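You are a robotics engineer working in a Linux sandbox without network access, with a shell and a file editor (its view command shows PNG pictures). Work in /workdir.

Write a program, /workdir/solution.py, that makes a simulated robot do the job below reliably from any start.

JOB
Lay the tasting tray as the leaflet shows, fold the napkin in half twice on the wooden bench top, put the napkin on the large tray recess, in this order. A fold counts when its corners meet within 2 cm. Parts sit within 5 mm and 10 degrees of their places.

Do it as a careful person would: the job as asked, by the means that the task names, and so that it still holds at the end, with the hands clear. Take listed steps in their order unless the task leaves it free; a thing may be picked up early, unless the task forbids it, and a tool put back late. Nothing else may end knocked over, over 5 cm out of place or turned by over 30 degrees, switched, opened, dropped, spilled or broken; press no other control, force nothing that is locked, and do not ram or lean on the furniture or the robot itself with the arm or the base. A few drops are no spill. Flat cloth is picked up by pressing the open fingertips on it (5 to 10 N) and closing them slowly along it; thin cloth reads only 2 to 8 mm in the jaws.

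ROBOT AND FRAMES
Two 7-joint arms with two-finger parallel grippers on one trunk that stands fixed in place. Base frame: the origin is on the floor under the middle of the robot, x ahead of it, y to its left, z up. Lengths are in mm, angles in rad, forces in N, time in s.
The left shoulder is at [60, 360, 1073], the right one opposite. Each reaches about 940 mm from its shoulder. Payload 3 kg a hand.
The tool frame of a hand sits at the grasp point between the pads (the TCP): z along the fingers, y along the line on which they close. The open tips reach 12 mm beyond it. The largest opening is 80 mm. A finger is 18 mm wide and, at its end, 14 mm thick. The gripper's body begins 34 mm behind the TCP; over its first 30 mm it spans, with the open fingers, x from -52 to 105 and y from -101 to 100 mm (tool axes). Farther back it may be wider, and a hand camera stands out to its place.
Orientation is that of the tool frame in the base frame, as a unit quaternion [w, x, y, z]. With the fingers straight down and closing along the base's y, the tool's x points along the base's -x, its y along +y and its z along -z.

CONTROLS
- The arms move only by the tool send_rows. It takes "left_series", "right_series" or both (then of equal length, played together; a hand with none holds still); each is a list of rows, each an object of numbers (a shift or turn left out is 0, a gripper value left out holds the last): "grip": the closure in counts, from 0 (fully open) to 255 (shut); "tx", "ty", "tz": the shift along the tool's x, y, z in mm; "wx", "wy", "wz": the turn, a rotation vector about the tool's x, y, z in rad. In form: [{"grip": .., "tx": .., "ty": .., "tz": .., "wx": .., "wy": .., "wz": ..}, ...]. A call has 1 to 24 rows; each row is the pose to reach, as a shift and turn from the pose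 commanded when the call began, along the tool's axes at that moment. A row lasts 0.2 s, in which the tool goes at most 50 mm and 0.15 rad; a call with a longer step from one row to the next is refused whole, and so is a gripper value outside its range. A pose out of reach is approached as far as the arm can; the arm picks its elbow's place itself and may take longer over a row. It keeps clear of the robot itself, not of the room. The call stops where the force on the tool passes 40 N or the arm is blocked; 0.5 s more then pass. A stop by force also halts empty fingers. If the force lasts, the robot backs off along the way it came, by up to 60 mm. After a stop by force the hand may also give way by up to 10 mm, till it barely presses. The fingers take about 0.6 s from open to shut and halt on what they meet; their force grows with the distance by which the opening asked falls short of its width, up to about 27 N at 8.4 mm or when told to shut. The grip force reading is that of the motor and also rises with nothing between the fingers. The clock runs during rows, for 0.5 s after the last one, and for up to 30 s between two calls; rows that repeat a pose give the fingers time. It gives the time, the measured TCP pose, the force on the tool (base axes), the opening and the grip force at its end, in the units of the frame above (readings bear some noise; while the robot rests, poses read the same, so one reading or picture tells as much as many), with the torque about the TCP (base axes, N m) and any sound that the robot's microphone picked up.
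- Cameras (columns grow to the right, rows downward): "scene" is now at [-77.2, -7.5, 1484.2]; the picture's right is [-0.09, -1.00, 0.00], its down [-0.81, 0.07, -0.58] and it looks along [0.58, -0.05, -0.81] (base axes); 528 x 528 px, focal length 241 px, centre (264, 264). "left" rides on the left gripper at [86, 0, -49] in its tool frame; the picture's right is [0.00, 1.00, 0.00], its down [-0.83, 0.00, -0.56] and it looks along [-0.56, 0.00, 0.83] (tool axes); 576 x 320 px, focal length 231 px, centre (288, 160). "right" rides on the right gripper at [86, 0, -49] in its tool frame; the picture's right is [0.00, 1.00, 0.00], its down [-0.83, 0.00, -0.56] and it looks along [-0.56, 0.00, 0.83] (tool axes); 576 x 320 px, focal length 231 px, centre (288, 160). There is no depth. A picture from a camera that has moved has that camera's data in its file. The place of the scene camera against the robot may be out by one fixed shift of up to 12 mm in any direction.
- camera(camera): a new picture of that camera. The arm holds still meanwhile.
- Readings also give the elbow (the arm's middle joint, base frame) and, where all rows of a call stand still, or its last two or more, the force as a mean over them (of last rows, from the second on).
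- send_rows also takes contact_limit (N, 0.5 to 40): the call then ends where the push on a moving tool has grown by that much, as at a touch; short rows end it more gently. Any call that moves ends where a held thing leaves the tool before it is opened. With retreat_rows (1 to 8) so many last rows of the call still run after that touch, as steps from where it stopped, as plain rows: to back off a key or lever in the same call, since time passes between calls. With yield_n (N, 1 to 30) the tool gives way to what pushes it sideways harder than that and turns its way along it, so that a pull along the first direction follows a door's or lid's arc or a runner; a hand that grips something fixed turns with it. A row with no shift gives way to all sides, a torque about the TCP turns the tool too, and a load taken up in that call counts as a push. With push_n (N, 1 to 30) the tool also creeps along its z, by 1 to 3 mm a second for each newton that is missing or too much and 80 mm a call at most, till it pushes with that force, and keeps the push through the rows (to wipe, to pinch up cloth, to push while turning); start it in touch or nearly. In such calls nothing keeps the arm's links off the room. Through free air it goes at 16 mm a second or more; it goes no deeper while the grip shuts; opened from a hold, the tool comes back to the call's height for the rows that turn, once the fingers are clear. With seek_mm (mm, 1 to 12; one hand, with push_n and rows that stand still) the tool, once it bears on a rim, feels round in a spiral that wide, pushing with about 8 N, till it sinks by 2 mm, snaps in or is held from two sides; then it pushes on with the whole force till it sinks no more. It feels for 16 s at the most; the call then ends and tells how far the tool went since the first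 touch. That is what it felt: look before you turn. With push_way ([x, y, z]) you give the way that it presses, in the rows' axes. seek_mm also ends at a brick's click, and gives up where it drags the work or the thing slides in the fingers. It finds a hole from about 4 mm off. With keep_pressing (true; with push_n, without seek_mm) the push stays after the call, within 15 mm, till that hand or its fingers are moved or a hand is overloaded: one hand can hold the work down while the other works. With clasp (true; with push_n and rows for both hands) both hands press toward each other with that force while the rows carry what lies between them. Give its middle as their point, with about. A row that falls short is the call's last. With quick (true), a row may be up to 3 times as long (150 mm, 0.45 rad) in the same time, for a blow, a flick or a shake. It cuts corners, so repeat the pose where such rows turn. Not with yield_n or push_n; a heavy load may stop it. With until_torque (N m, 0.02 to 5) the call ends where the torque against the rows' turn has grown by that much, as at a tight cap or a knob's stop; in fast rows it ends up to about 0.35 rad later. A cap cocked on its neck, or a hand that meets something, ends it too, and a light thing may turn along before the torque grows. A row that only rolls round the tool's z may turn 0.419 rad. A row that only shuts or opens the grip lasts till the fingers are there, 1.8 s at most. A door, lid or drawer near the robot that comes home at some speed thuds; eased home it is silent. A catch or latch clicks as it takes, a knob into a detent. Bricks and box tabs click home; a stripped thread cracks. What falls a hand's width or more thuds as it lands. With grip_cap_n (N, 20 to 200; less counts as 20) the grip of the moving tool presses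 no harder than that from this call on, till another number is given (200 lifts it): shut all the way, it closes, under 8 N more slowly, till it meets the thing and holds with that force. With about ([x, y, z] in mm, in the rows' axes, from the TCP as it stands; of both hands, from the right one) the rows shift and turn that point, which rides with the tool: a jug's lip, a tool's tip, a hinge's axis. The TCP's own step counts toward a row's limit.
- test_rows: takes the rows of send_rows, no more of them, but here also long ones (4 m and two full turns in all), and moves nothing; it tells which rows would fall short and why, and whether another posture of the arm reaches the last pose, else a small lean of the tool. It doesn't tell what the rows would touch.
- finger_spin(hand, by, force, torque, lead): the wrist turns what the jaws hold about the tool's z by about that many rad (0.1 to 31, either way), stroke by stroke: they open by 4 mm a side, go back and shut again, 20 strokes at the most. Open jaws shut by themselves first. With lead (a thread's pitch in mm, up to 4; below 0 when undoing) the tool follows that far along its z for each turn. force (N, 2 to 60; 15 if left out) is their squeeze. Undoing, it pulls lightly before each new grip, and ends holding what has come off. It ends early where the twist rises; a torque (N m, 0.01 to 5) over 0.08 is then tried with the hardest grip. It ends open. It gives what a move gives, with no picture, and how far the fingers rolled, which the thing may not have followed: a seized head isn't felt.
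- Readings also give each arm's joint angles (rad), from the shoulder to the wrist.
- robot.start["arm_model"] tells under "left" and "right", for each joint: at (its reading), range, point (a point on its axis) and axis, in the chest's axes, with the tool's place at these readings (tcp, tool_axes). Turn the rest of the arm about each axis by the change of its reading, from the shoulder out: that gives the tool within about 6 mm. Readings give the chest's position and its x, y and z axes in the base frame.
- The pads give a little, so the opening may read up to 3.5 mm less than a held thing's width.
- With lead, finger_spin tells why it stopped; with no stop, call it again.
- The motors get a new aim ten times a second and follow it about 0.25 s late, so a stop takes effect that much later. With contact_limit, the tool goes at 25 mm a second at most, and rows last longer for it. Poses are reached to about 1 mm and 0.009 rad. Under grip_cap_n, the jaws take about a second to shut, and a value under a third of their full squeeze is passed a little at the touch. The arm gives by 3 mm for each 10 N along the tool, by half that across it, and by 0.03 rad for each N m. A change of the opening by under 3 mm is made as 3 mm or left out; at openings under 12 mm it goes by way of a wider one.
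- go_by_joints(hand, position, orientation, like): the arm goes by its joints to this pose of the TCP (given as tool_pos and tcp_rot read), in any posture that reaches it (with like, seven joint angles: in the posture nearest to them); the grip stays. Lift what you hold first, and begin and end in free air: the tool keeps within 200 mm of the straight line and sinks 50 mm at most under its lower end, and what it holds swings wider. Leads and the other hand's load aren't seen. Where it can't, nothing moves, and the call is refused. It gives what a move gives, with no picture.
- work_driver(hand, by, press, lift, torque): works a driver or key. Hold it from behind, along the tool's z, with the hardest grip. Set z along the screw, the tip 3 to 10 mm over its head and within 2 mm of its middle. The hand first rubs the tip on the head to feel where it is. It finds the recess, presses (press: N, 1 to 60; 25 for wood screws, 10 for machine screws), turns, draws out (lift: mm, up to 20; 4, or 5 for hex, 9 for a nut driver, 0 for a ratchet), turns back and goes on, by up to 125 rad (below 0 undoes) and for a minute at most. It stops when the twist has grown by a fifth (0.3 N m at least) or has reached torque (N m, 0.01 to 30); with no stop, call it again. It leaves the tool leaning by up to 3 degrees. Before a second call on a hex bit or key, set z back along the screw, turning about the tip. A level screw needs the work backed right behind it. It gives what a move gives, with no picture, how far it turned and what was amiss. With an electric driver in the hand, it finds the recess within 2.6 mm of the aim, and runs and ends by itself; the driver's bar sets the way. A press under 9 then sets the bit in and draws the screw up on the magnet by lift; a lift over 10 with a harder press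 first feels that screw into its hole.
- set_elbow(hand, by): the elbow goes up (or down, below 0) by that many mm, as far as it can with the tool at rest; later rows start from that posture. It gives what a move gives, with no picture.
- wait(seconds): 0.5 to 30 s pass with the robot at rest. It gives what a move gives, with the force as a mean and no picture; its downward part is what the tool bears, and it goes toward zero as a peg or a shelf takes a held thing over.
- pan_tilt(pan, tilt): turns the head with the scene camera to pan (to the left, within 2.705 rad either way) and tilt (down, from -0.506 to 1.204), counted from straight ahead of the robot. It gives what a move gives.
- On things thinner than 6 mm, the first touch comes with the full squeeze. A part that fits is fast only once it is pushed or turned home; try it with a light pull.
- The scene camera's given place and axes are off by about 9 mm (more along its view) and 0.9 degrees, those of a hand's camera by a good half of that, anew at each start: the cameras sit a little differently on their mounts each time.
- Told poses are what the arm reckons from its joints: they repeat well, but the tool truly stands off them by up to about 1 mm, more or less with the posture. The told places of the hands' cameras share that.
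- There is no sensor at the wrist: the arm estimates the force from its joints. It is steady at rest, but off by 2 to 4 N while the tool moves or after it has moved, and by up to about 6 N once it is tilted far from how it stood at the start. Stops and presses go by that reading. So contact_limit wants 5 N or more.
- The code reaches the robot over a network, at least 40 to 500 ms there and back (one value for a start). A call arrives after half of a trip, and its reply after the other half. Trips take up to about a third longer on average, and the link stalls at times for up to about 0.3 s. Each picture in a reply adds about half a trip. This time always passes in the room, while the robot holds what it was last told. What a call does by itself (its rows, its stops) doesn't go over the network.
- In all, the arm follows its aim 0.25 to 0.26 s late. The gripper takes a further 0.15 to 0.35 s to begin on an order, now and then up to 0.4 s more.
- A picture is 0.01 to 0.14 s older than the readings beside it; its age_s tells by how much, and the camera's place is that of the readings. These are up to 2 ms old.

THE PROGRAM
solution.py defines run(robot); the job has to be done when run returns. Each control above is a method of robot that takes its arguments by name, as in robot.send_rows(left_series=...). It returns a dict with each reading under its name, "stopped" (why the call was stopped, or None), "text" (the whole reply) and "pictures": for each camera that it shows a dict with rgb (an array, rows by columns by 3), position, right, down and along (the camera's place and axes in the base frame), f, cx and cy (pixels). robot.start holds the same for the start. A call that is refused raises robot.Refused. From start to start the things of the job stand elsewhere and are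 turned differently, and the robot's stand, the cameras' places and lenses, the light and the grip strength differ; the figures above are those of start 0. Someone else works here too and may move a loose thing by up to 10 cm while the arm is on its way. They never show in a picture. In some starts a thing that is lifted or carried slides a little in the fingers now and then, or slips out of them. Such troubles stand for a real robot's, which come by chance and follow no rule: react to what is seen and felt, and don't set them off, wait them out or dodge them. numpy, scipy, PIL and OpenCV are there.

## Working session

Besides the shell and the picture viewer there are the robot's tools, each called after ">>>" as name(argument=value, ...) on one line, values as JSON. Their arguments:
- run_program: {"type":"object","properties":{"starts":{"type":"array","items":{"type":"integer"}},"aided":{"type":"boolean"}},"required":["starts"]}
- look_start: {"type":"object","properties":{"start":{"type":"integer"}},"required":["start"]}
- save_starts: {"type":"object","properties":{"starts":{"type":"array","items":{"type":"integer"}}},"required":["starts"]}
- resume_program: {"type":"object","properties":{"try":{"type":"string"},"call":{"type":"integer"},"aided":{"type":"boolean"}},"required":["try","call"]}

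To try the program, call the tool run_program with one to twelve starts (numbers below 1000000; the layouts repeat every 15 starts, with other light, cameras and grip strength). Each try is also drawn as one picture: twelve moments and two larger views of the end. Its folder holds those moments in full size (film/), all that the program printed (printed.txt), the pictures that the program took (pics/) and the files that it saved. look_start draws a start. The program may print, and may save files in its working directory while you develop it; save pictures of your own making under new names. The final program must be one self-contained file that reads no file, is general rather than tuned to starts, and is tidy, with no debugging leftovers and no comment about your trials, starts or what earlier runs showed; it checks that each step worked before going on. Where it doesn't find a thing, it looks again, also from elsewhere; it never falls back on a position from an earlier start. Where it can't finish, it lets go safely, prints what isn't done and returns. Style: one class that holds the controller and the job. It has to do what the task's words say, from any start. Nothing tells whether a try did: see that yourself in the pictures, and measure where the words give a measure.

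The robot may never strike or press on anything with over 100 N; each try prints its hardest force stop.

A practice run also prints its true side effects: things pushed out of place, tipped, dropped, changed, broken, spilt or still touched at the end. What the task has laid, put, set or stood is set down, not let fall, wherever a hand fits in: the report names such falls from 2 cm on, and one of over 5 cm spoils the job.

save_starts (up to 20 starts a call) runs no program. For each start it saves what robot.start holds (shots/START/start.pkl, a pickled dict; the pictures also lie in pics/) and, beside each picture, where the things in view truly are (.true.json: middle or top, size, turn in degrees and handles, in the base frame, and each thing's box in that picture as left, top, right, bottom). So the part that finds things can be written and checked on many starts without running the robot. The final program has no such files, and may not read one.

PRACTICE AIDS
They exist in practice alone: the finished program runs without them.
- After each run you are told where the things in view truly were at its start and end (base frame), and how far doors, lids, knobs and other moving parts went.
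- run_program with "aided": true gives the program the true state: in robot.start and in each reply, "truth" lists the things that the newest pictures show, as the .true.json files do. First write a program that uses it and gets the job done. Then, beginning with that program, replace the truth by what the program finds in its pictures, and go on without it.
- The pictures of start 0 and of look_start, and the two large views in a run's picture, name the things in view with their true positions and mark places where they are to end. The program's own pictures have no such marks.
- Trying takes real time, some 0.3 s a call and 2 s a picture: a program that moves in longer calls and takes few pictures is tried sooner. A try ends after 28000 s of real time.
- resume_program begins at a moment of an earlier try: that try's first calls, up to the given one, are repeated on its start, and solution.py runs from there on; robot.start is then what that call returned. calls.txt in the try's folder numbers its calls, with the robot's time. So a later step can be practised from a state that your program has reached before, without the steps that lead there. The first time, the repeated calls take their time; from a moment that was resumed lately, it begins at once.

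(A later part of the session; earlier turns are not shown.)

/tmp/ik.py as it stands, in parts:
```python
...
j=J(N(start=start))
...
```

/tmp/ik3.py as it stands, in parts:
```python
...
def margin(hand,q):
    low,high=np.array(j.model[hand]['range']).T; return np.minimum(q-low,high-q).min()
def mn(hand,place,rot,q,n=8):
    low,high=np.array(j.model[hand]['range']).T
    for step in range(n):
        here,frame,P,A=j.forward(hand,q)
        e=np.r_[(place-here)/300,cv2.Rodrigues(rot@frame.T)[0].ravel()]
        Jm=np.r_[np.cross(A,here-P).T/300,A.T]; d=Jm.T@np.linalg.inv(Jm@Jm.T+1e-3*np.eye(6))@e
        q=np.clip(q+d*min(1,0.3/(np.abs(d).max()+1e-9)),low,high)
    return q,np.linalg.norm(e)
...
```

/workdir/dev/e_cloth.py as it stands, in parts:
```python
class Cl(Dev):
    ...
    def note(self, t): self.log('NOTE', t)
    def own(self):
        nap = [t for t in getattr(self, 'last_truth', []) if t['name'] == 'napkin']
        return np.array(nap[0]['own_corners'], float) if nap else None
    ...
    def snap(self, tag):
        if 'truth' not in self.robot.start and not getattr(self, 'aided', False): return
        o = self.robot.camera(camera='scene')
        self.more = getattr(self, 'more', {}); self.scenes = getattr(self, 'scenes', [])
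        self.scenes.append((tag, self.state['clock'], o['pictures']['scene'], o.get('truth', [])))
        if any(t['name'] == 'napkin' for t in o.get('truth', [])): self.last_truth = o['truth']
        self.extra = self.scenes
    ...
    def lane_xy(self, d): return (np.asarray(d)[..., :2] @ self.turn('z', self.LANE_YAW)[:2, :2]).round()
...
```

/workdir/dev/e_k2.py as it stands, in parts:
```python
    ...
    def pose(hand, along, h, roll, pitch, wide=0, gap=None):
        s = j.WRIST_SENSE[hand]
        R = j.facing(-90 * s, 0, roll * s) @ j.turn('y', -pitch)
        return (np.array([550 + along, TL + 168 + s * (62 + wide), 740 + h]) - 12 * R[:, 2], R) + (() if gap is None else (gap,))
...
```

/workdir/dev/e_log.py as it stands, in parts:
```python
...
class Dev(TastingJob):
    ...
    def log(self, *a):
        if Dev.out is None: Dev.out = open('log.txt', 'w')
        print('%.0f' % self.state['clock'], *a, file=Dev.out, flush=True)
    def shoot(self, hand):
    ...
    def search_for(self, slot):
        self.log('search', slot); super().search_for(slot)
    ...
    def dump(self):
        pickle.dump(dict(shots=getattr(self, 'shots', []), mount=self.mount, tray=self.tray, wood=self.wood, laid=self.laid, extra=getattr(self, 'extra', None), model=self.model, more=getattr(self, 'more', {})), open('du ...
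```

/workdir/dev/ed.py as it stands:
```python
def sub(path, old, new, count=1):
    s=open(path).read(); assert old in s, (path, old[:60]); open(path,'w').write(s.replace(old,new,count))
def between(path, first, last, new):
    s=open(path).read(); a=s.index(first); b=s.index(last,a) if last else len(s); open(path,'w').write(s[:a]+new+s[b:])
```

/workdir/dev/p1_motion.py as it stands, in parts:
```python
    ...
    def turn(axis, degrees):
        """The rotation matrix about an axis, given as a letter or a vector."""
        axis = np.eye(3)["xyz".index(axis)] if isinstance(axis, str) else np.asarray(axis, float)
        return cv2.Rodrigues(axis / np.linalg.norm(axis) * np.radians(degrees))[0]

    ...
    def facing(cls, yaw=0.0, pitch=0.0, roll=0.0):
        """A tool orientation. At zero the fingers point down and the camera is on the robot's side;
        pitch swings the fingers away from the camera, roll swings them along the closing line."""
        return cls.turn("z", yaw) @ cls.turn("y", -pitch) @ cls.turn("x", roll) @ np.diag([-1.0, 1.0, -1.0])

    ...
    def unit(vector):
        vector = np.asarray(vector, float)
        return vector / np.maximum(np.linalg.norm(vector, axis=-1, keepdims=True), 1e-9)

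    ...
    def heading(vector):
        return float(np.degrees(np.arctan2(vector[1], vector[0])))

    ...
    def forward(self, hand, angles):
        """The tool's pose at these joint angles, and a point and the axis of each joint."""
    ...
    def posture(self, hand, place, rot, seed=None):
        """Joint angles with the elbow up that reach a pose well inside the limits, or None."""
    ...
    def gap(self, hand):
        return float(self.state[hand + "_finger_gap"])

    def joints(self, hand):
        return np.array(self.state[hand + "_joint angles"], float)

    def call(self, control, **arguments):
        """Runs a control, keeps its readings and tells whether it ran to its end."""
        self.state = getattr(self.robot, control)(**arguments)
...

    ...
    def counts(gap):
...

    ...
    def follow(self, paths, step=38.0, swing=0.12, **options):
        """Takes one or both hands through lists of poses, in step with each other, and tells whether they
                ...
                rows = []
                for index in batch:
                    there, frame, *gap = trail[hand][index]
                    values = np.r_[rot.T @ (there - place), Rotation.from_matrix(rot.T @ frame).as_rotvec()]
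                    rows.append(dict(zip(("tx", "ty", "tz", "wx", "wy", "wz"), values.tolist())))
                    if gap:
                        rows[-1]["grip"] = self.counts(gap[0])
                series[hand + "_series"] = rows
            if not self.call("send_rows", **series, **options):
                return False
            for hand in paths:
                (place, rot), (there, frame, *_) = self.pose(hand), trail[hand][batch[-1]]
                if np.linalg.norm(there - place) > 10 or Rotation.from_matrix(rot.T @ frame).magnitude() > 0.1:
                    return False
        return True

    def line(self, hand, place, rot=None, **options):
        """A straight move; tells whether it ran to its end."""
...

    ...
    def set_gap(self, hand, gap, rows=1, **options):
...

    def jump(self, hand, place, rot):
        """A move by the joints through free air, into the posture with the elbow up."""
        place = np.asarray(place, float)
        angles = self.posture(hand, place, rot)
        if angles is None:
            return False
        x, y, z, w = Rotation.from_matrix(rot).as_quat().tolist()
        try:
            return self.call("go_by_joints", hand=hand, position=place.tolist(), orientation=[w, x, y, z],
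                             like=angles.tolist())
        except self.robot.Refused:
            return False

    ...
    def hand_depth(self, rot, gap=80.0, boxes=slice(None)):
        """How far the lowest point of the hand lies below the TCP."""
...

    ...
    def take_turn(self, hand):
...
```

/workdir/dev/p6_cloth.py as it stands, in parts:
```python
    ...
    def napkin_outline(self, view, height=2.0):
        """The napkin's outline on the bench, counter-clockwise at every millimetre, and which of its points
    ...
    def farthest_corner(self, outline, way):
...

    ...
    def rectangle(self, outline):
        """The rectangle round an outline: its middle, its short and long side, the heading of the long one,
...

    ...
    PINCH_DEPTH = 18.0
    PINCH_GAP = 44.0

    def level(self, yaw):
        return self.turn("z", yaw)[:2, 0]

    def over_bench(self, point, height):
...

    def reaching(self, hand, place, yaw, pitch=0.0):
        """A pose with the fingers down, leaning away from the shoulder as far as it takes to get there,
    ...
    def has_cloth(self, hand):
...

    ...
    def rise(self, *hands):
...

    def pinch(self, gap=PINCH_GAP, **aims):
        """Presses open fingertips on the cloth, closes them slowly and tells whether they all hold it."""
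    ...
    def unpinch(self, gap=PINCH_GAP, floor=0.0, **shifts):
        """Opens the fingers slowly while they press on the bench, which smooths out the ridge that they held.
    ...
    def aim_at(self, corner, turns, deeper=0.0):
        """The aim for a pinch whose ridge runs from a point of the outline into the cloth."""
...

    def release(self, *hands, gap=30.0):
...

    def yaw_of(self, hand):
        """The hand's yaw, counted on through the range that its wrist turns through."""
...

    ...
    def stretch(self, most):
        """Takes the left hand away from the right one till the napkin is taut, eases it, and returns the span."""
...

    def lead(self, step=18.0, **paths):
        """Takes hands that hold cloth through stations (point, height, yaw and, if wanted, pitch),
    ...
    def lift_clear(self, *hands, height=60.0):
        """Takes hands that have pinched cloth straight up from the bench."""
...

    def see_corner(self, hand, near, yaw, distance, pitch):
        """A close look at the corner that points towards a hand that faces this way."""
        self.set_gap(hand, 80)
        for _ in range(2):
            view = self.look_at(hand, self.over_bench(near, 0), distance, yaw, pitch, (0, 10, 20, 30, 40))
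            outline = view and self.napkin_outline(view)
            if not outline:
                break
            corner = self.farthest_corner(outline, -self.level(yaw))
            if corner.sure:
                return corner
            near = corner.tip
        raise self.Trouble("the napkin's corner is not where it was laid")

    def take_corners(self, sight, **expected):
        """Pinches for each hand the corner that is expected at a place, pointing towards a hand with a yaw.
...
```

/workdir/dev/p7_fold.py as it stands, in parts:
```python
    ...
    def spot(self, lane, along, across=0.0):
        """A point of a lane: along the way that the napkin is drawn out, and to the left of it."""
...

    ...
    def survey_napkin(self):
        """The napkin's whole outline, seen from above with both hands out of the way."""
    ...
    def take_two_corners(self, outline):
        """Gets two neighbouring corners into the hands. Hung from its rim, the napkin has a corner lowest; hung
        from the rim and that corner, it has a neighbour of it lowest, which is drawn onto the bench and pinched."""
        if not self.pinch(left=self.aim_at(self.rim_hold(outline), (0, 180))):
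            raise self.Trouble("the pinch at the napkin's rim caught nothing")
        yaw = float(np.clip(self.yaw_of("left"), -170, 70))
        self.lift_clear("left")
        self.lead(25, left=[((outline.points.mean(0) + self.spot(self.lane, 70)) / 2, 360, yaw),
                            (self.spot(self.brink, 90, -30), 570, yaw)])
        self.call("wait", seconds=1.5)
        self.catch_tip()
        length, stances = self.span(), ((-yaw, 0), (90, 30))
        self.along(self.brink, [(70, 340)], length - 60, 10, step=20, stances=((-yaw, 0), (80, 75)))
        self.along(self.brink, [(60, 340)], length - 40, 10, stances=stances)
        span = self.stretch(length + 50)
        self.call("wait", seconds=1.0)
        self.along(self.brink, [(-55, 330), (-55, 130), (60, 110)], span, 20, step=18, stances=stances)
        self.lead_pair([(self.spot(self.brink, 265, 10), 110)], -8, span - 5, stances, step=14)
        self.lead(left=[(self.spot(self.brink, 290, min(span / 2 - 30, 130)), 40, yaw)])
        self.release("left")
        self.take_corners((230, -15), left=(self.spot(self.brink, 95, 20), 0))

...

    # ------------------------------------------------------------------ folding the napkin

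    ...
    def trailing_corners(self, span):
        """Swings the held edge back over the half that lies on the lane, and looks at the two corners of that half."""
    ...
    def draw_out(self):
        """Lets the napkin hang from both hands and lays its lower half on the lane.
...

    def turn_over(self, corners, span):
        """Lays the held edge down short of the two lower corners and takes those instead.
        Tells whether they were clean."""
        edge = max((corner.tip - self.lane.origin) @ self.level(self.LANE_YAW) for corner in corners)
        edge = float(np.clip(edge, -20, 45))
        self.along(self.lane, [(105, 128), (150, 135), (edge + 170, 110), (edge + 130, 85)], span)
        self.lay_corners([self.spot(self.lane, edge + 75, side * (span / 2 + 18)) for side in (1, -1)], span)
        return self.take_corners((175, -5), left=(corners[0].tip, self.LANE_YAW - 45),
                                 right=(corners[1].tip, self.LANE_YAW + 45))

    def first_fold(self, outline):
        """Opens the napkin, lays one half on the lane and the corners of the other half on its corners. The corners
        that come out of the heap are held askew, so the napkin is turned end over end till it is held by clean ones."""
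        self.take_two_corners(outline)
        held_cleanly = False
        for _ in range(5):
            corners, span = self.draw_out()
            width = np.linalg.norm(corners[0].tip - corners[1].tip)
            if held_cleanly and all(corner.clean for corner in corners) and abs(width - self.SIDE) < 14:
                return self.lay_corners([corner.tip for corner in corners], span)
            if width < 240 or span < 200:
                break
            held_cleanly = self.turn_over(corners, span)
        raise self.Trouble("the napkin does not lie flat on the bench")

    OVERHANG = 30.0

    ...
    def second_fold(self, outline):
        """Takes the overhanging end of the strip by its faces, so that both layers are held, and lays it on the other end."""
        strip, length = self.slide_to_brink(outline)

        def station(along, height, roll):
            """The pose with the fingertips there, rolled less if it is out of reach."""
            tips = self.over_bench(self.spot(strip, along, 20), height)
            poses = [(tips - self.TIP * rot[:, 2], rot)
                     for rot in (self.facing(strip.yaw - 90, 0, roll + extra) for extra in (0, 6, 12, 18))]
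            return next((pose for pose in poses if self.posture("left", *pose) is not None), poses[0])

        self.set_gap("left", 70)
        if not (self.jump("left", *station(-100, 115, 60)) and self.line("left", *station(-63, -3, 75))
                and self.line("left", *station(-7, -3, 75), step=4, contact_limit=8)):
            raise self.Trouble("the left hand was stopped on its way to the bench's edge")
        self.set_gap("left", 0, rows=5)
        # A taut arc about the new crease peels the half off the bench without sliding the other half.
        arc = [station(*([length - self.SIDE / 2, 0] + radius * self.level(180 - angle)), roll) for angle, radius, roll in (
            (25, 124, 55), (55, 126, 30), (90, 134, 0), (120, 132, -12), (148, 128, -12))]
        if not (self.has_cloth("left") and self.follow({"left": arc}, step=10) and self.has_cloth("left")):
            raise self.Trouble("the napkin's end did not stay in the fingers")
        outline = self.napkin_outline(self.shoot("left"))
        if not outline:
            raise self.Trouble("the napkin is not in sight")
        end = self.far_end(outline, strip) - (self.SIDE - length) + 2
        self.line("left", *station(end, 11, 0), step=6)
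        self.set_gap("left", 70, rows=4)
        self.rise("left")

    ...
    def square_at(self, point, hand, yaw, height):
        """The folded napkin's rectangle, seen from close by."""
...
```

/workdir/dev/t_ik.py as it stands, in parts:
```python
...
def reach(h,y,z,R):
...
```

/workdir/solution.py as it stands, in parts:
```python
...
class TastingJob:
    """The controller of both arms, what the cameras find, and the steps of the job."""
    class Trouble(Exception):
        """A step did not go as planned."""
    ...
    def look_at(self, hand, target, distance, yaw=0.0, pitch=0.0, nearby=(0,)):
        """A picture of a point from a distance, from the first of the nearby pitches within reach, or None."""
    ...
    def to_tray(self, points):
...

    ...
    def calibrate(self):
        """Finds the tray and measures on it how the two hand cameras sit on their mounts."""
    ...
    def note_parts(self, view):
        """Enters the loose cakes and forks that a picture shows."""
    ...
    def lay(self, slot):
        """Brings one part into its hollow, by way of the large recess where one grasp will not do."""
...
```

```bash
cd /workdir/runs; cat 041_*/log.txt | sed 's/, /,/g; s/  */ /g; s/\[ /[/g; s/array//g' | cut -c1-200
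```

```text
3 TL -75.0
3 variant {'left': 12,'right': 12}
7 left None
7 variant {'left': 0,'right': 24}
7 left [0.7 0.2 -0.1 2.7 -2.5 1. 1.4]
11 right [0.9 0.4 -0.1 2.4 -2.7 0.9 1.6]
18 (-55,-8,72,0) True 2.8s [0.7 0.7 -0. 2.5 -2.5 1.3 1.6] [0.9 0.8 -0. 2.3 -2.7 1.1 1.7]
20 (-12,-8,72,0) True 1.4s [0.7 0.7 -0. 2.4 -2.5 1.2 1.6] [0.8 0.8 -0.1 2.2 -2.8 1.1 1.7]
22 (5,45,50,0) True 2.0s [0.5 0.5 -0.1 2.3 -2.5 0.5 1.3] [0.5 0.6 0.1 2. -2.8 0.5 1.6]
25 (45,90,15,0) True 2.9s [0.1 0.4 0.2 2.3 -0.6 0.3 -0.7] [0.6 0.9 -0.2 1.4 -2.4 -0.6 1.5]
26 SHORT {'left': (([592.3,156.1,840.6]),([595. ,157.5,841.7]),([-0.1, 0.4, 0.4, 2.3,-0.4, 0.3,-0.9])),'right': (([590.8, 25.9,840.4]),([595. , 27.3,841.4]),([0.4, 0.9, 0.1, 1.3,-2.8,-0.6, 1.8]))}
26 (45,90,0,1) False 1.8s [-0.1 0.4 0.4 2.3 -0.4 0.3 -0.9] [0.4 0.9 0.1 1.3 -2.8 -0.6 1.8]
28 SHORT {'left': (([591.8,185.8,905.6]),([592.3,216.1,970.6]),([-0.2, 0.3, 0.5, 2.3,-0.3, 0.4,-1.1])),'right': (([588.3, 9.6,870.6]),([590.8,-34.1,970.4]),([0.4, 0.8, 0.1, 1.4,-2.8,-0.6, 1.8]))}
28 variant {'left': -12,'right': 35}
30 SHORT {'right': (([587.6, 9.8,880.7]),([588.6, 10.1,892.4]),([0.4, 0.8, 0.1, 1.4,-2.8,-0.6, 1.8]))}
35 left [0.8 0.2 -0.1 2.7 -2.1 1. 1.3]
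39 right None
3 TL 45.0
3 variant {'left': 12,'right': 12}
7 left None
7 variant {'left': 0,'right': 24}
7 left None
7 variant {'left': -12,'right': 35}
7 left [0.5 0.1 -0.1 2.8 -2.5 1. 1.4]
11 right None
```

```bash
cd /workdir/dev
grep -n "station\|pose(" e_f2.py | head -20; cat > /tmp/ik5.py <<'E'
exec(open('/tmp/ik3.py').read().split('rng=')[0])
for y in (70,110,160,200,240,300):
  for pitch in (-15,-22):
    hand='left'; q=j.posture(hand,*pose(hand,480,y,100,70,pitch),[0.8, 0.5, -0.2, 2.5, -2.5, 1.1, 1.5])
    if q is None: print(y,pitch,None); continue
    q0=q.copy(); last=np.array([480,100,70]); m=9; worst=0
    for st in ((495,-8,75),(552,-8,75),(546,2,75),(560,25,45),(590,38,0),(620,45,-25),(720,60,-20),(800,12,0)):
        for t in np.linspace(0,1,9)[1:]:
            x,h,r=last+t*(np.array(st)-last); q,e=mn(hand,*pose(hand,x,y,h,r,pitch),q,5); m=min(m,margin(hand,q)); worst=max(worst,e)
        last=np.array(st)
    print(y,pitch,q0,'m %.2f e %.3f'%(m,worst),q)
E
python3 /tmp/ik5.py
```

```text
4:    j.snap(tag); C = j.own(); p = j.pose(hand)[0]
9:    p, R = j.pose(hand); z = j.bench + j.hand_depth(R, j.gap(hand), slice(2, None))
17:    j.line(hand, j.pose(hand)[0] + 50 * j.UP, step=12)
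30:    place, rot = j.pinching_pose(hand, point, (yaw,), 80)
32:    z = j.pose(hand)[0][2]
34:    j.line(hand, j.pose(hand)[0] + 60 * j.UP, step=12)
63:        j.set_gap('left', 70, rows=4); j.line('left', j.pose('left')[0] + 50 * j.UP, step=12); st(j, 'released'); j.shoot('left')
70 -15 [ 1.   0.4 -0.1  2.4 -1.8  1.1  1.2] m 0.11 e 0.065 [ 0.5  1.6 -0.2  0.2 -0.1  1.4 -1.1]
70 -22 [ 1.1  0.4 -0.1  2.4 -1.6  1.1  1.1] m 0.20 e 0.108 [ 0.5  1.5 -0.2  0.3 -0.1  1.5 -1.1]
110 -15 [ 1.   0.4 -0.1  2.5 -1.9  1.1  1.2] m 0.27 e 0.005 [ 0.3  1.5  0.1  0.5 -0.4  1.3 -1.1]
110 -22 [ 1.   0.4 -0.1  2.5 -1.7  1.1  1.1] m 0.15 e 0.046 [ 0.5  1.6 -0.2  0.3 -0.1  1.5 -1.1]
160 -15 [ 0.9  0.3 -0.1  2.6 -2.   1.1  1.3] m 0.44 e 0.000 [ 0.2  1.2  0.2  0.9 -0.4  1.2 -1.1]
160 -22 [ 0.9  0.3 -0.1  2.6 -1.8  1.1  1.2] m 0.40 e 0.000 [ 0.3  1.3  0.1  0.7 -0.5  1.3 -1. ]
200 -15 [ 0.8  0.3 -0.1  2.7 -2.1  1.1  1.3] m 0.37 e 0.000 [ 0.2  1.2  0.1  1.  -0.4  1.1 -1.1]
200 -22 [ 0.8  0.3 -0.1  2.6 -1.9  1.1  1.2] m 0.42 e 0.000 [ 0.2  1.2  0.1  0.9 -0.5  1.2 -1. ]
240 -15 [ 0.7  0.2 -0.1  2.8 -2.2  1.1  1.4] m 0.30 e 0.000 [ 0.1  1.1  0.1  1.1 -0.4  1.  -1.1]
240 -22 [ 0.7  0.3 -0.1  2.7 -2.   1.1  1.3] m 0.35 e 0.000 [ 0.2  1.2  0.1  1.  -0.5  1.1 -1.1]
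300 -15 [ 0.5  0.2 -0.1  2.8 -2.4  1.1  1.4] m 0.23 e 0.000 [ 0.1  1.1  0.1  1.2 -0.4  0.9 -1.2]
300 -22 [ 0.6  0.2 -0.1  2.8 -2.2  1.1  1.3] m 0.27 e 0.000 [ 0.1  1.1  0.   1.2 -0.5  1.  -1.1]
```

```bash
cd /workdir/dev; sed -n 44,66p e_f2.py | cut -c1-220; grep -n "station(" old4_p7.txt | cut -c1-200; sed -n '/def look_at/,/^    def /p' p2_vision.py; cat ed.py
```

```text
        l, r, yaw, A, B = stacks(j)
        TL = j.from_tray((0, 212.5, 0))[1]; th = 8
        end = np.array([551 - 30, TL + 165])
        shove(j, 'left', r + 76 * A + 100 * B, yaw, end + 100 * j.level(th), th - 90); st(j, 'shoved')
        j.look_at('left', j.over_bench([680, TL + 180], 0), 330, 0, -15)
        st(j, 'seen')
        l, r, yaw, A, B = stacks(j); th = yaw + 90
        th = 8 + 1; B = j.level(th); A = j.level(th - 90); mid = l + 76 * A - 305 * B; j.log('mid', mid)
        R = lambda roll: j.facing(th - 90, 0, roll)
        j.log('z', R(90)[:, 2], B)
        tcp = j.over_bench(mid + (551 - 19 - mid[0]) * B, -4)
        j.set_gap('left', 70)
        j.log('go', j.jump('left', tcp + np.r_[-90 * B, 120], R(60)), j.joints('left'))
        j.follow({'left': [(tcp + np.r_[-60 * B, 0], R(75))]})
        j.line('left', tcp, R(75), step=4, contact_limit=6); j.shoot('left')
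        j.set_gap('left', 0, rows=5); st(j, 'gripped'); j.shoot('left'); j.log(j.joints('left'))
        P = lambda s, h, roll: (j.over_bench(mid + s * B, h), R(roll))
        j.follow({'left': [P(20, 35, 55), P(50, 65, 30), P(100, 85, 0)]}, step=10); st(j, 'up'); j.shoot('left'); side(j, P(100, 40, 0)[0], 90)
        j.follow({'left': [P(200, 70, -15), P(260, 45, -10), P(283, 22, 0)]}, step=10); st(j, 'over'); j.shoot('left'); side(j, P(240, 20, 0)[0], 60)
        j.set_gap('left', 70, rows=4); j.line('left', j.pose('left')[0] + 50 * j.UP, step=12); st(j, 'released'); j.shoot('left')
        j.park('right')
        j.look_at('left', j.over_bench([740, TL + 180], 0), 300, 0, -15); st(j, 'end')
    except Exception:
    def look_at(self, hand, target, distance, yaw=0.0, pitch=0.0, nearby=(0,)):
        """A picture of a point from a distance, from the first of the nearby pitches within reach, or None."""
        for extra in nearby:
            rot = self.facing(yaw, pitch + extra)
            place = np.asarray(target, float) - rot @ (self.CAMERA_IN_TOOL + distance * np.array([-0.56, 0.0, 0.83]))
            if self.travel(hand, place, rot):
                return self.shoot(hand)
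        return None

    @staticmethod
    def grid(low, high, cell, height):
def sub(path, old, new, count=1):
    s=open(path).read(); assert old in s, (path, old[:60]); open(path,'w').write(s.replace(old,new,count))
def between(path, first, last, new):
    s=open(path).read(); a=s.index(first); b=s.index(last,a) if last else len(s); open(path,'w').write(s[:a]+new+s[b:])
```

```bash
cd /workdir/dev; cp p7_fold.py old5_p7.txt; cp p6_cloth.py old5_p6.txt; python3 - <<'E'
from ed import *
sub('p1_motion.py','''    def jump(self, hand, place, rot):
        """A move by the joints through free air, into the posture with the elbow up."""
        place = np.asarray(place, float)
        angles = self.posture(hand, place, rot)''','''    def jump(self, hand, place, rot, seed=None):
        """A move by the joints through free air, into the posture with the elbow up."""
        place = np.asarray(place, float)
        angles = self.posture(hand, place, rot, seed)''')
f='p7_fold.py'
sub(f,'''        span = self.stretch(length + 50)
''','''        span = self.stretch(length + 50)
        if span < 315:
            raise self.Trouble("the napkin is not held by its rim")
''')
between(f,'''        self.take_corners((230, -15), left''','''    # ------------------------------------------------------------------ folding the napkin''','''        self.take_corner(self.spot(self.brink, 95, 20))

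    def put_napkin_down(self):
        """Gives up a hold on the napkin. Hung from one corner and drawn over the bench's front edge,
        it comes to lie in a heap from which the opposite corner stands out flat."""
        holders = [hand for hand in self.HANDS[::-1] if self.has_cloth(hand)]
        holder = min(holders, key=lambda hand: self.gap(hand) > self.ONE_LAYER, default=None)
        self.release(*(hand for hand in self.HANDS if hand != holder))
        if holder:
            self.take_turn(holder)
            here, yaw = self.pose(holder)[0], float(np.clip(self.yaw_of(holder), -90, 90))
            stations = [(here, max(here[2] - self.bench, 300))] + [
                (self.spot(self.brink, along, across), height)
                for along, across, height in ((20, 60, 460), (-35, 100, 460), (-35, 100, 300), (240, -45, 235), (225, -30, 50))]
            self.follow({holder: [self.reaching(holder, self.over_bench(point, height), yaw) for point, height in stations]},
                        step=20)
            self.release(holder)

''')
between(f,'    def turn_over(','    OVERHANG =','''    def first_fold(self, outline):
        """Opens the napkin, lays one half on the lane and the corners of the other half on its corners."""
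        self.take_two_corners(outline)
        for _ in range(3):
            corners, span = self.draw_out()
            width = np.linalg.norm(corners[0].tip - corners[1].tip)
            if all(corner.clean for corner in corners) and abs(width - self.SIDE) < 14:
                return self.lay_corners([corner.tip for corner in corners], span)
            if width < 200 or span < 215:
                break
        raise self.Trouble("the napkin does not lie flat on the bench")

''')
sub(f,'OVERHANG = 30.0','OVERHANG = 27.0\n    FLIPPED_WRIST = (0.8, 0.5, -0.2, 2.5, -2.5, 1.1, 1.5)\n    SWEEP = ((0, 28, 55), (26, 55, 30), (70, 73, 0), (167, 58, -15), (215, 40, -10))')
between(f,'''        def station(along, height, roll):''','''        outline = self.napkin_outline(self.shoot("left"))''','''        # The wrist comes back from pointing ahead only if the fingers point a little outward of the arm.
        outward = np.clip(28 + self.heading(strip.origin - self.forward("left", self.joints("left"))[2][1, :2]), 0, 18)

        def station(along, height, roll):
            """The pose with the fingertips there, rolled less if it is out of reach."""
            tips = self.over_bench(self.spot(strip, along, 28), height)
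            rots = [self.facing(strip.yaw - 90, 0, roll + extra) @ self.turn("y", outward) for extra in range(0, 31, 6)]
            poses = [(tips - self.TIP * rot[:, 2], rot) for rot in rots]
            return next((pose for pose in poses if roll > 20 or self.posture("left", *pose) is not None), poses[0])

        self.set_gap("left", 80)
        if not (self.jump("left", *station(-70, 110, 70), self.FLIPPED_WRIST) and self.line("left", *station(-55, -6, 75))
                and self.line("left", *station(5, -6, 75), step=5, contact_limit=8)):
            raise self.Trouble("the left hand was stopped on its way to the bench's edge")
        # The lower finger rises close along the bench's front, so that it gets under all that hangs there.
        self.follow({"left": [(*station(-6 + gap / 7.5, -gap / 14, 75), gap) for gap in (64, 48, 32, 16, 8, 0, 0, 0)]})
        sweep = [station(*values) for values in self.SWEEP]
        if not (self.has_cloth("left") and self.follow({"left": sweep}, step=10) and self.has_cloth("left")):
            raise self.Trouble("the napkin's end did not stay in the fingers")
''')
f='p6_cloth.py'
sub(f,'    PINCH_GAP = 44.0\n','    PINCH_GAP = 44.0\n    ONE_LAYER = 2.7\n')
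between(f,'    def see_corner(',None,'''    def see_corner(self, near):
        """A close look at the corner that points towards the robot."""
        self.set_gap("left", 80)
        for _ in range(2):
            view = self.look_at("left", self.over_bench(near, 0), 230, 0, -15, (0, 10, 20, 30, 40))
            outline = view and self.napkin_outline(view)
            if not outline:
                break
            corner = self.farthest_corner(outline, [-1, 0])
            if corner.sure:
                return corner
            near = corner.tip
        raise self.Trouble("the napkin's corner is not where it was laid")

    def take_corner(self, near):
        """The left hand pinches the corner that is expected at a place, and only that one."""
        for deeper in (0, 4):
            corner = self.see_corner(near)
            near = corner.tip
            if self.pinch(left=self.aim_at(corner, (0, -25), deeper)):
                if self.gap("left") > self.ONE_LAYER:
                    raise self.Trouble("the pinch at a corner caught more than one layer")
                return
        raise self.Trouble("the pinch at a corner caught nothing")
''')
E
cat > e_v.py <<'E'

class Var(Cl):
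    KINDS = 'ABCDEF'
    SWEEPS = (((0, 28, 55), (26, 55, 30), (70, 73, 0), (167, 58, -15), (215, 40, -10)),
              ((0, 18, 50), (18, 28, 15), (45, 32, -20), (90, 38, -35), (170, 48, -25), (215, 40, -10)),
              ((0, 25, 50), (22, 50, 10), (60, 70, -40), (120, 80, -45), (185, 60, -25), (215, 40, -10)))
    n = 0; m = 0
    def report(self, tag, ids, before):
        self.snap('released'); self.shoot('left'); self.shoot('right'); C = self.own(); out = []
        for s, (t, b) in zip((1, -1), ids):
            d = self.lane_xy(C[t] - C[b]) * [1, s]; mv = self.lane_xy(C[b] - before[b]) * [1, s]
            out.append('%d %d z %d %d mv %d %d' % (*d, C[t][2] - 740, C[b][2] - 740, *mv))
        self.log('LAY', tag, ' | '.join(out))
    def lay_corners(self, tips, span, tag='first'):
        k = self.KINDS[self.n % len(self.KINDS)]; self.n += 1
        C = self.own().copy()
        tops = [int(np.argmin(np.linalg.norm(C - self.pose(h)[0], axis=1))) for h in self.HANDS]
        lows = [min((i for i in range(4) if i not in tops), key=lambda i: np.linalg.norm(C[i, :2] - t)) for t in tips]
        ids = self.ids = list(zip(tops, lows))
        yaws = self.heading(tips[0] - tips[1]) - 90 + np.array([-45, 45])
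        ends = [tip + self.PINCH_DEPTH * self.level(yaw) for tip, yaw in zip(tips, yaws)]
        spread = self.unit(ends[0] - ends[1]) * max(np.linalg.norm(ends[0] - ends[1]) - span - 8 * (k == 'B'), 0) / 2
        back = 18 * self.level(yaws.mean())
        starts = (ends[0] - spread, ends[1] + spread)
        self.lead(8, **{hand: [(start + back, 62, yaw), (start, 32, yaw)] for hand, start, yaw in zip(self.HANDS, starts, yaws)})
        tag = '%s %s s%.0f sp%.0f' % (k, tag, span, np.linalg.norm(spread))
        S = dict(left=spread, right=-spread)
        if k == 'A': self.unpinch(**S)
        if k == 'D': self.unpinch(26, **S)
        if k == 'F': self.unpinch(**{h: 0 * s for h, s in S.items()})
        if k in 'BC':
            P = {h: self.pose(h) for h in self.HANDS}
            P = {h: (self.over_bench(p, 4 + self.hand_depth(R, 2.0, slice(2, None))), R) for h, (p, R) in P.items()}
            self.follow({h: [P[h]] for h in P}, step=4)
            self.follow({h: [(P[h][0] + np.r_[S[h], 0] * t * (k == 'C'), P[h][1], 8 + t * 32) for t in np.minimum(np.arange(10) / 7, 1)] for h in P})
            self.rise(*self.HANDS)
            self.report(tag, ids, C); tag = k.lower() + tag[1:]
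            self.call('send_rows', **{h + '_series': [{'grip': self.counts(14)}] for h in P})
            self.touch_down({h: (p + np.r_[S[h] * 0.5 * (k == 'C'), -4], R) for h, (p, R) in P.items()})
            self.rise(*self.HANDS)
        if k == 'E':
            poses = {hand: self.pose(hand) for hand in S}
            self.touch_down({hand: (self.over_bench(place, self.hand_depth(rot, 2.0, slice(2, None))), rot) for hand, (place, rot) in poses.items()})
            for hand, other in (self.HANDS, self.HANDS[::-1]):
                local = self.pose(hand)[1].T @ np.r_[S[hand], 0]
                rows = [{}] * 2 + [dict(zip(("tx", "ty", "tz"), (local * share).tolist()), grip=self.counts(8 + share * 36)) for share in np.minimum(np.arange(10) / 7, 1)]
                self.call('send_rows', **{hand + '_series': rows, other + '_series': [{}] * len(rows)}, push_n=6)
            self.rise(*self.HANDS)
        self.report(tag, ids, C)
    def touch_down(self, poses): TastingJob.touch_down(self, poses)
    def first_fold(self, outline):
        super().first_fold(outline)
        for rep in range(4):
            C = self.own(); depth = (18, 12)[(self.n // 6 + rep) % 2]
            yaw0 = self.heading(C[self.ids[0][1]] - C[self.ids[1][1]]) - 90
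            aims = {h: (C[t, :2] + depth * self.level(yaw0 - 45 * s), (yaw0 - 45 * s,)) for h, s, (t, b) in zip(self.HANDS, (1, -1), self.ids)}
            if not self.pinch(**aims) or max(self.gap(h) for h in self.HANDS) > 2.7:
                self.log('REPINCH bad', depth)
                hs = [h for h in self.HANDS if self.has_cloth(h)]
                if hs: self.unpinch(**{h: np.zeros(2) for h in hs})
                self.snap('x'); continue
            self.lift_clear(*self.HANDS)
            self.along(self.lane, [(60, 90), (145, 135)], 235)
            span = self.stretch(self.SIDE)
            corners = self.trailing_corners(span); C = self.own()
            self.PINCH_DEPTH = depth
            self.lay_corners([C[b, :2] for t, b in self.ids], span, 'd%d' % depth)
            self.PINCH_DEPTH = 18.0
    def is_folded(self, o, long):
        ok = super().is_folded(o, long); r = self.rectangle(o)
        return ok or (long > 200 and r.long < 345 and r.short < 190 and r.fill > 0.8)
    def second_fold(self, outline):
        v = self.m % 3; self.m += 1; self.SWEEP = self.SWEEPS[v]; self.log('SWEEP', v)
        super().second_fold(outline)

def run(robot):
    j = Var(robot)
    try:
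        for view in j.calibrate():
            j.note_parts(view)
        for slot in j.CAKES + ("card",):
            if slot not in j.loose: j.search_for(slot)
        for slot in j.CAKES + ("card",):
            if j.to_tray(j.loose[slot].place)[1] > 225: j.lay(slot)
        j.log('LAID'); j.n = int(j.state['clock']); j.m = int(j.state['clock'] * 7)
        folds = 0
        while j.state['clock'] < 1150 or folds == 1:
            try:
                outline = j.survey_napkin()
                if folds == 2: j.is_folded(outline, 152); j.square_at(outline.points.mean(0), 'left', 0, 4); outline = j.survey_napkin()
                if folds == 1 and j.is_folded(outline, j.SIDE):
                    folds = 0; j.second_fold(outline); folds = 2
                else:
                    folds = 0; j.first_fold(outline); folds = 1
            except j.Trouble as trouble:
                j.note(trouble); j.put_napkin_down()
        if folds == 2: outline = j.survey_napkin(); j.is_folded(outline, 152); j.square_at(outline.points.mean(0), 'left', 0, 4)
    except Exception:
        j.log(traceback.format_exc())
    j.dump()
E
python3 build.py e_log.py e_cloth.py e_v.py && python3 -m pyflakes ../solution.py | head; grep -n "take_corners\|turn_over" ../solution.py
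```

```text
python3.13: No module named pyflakes
```

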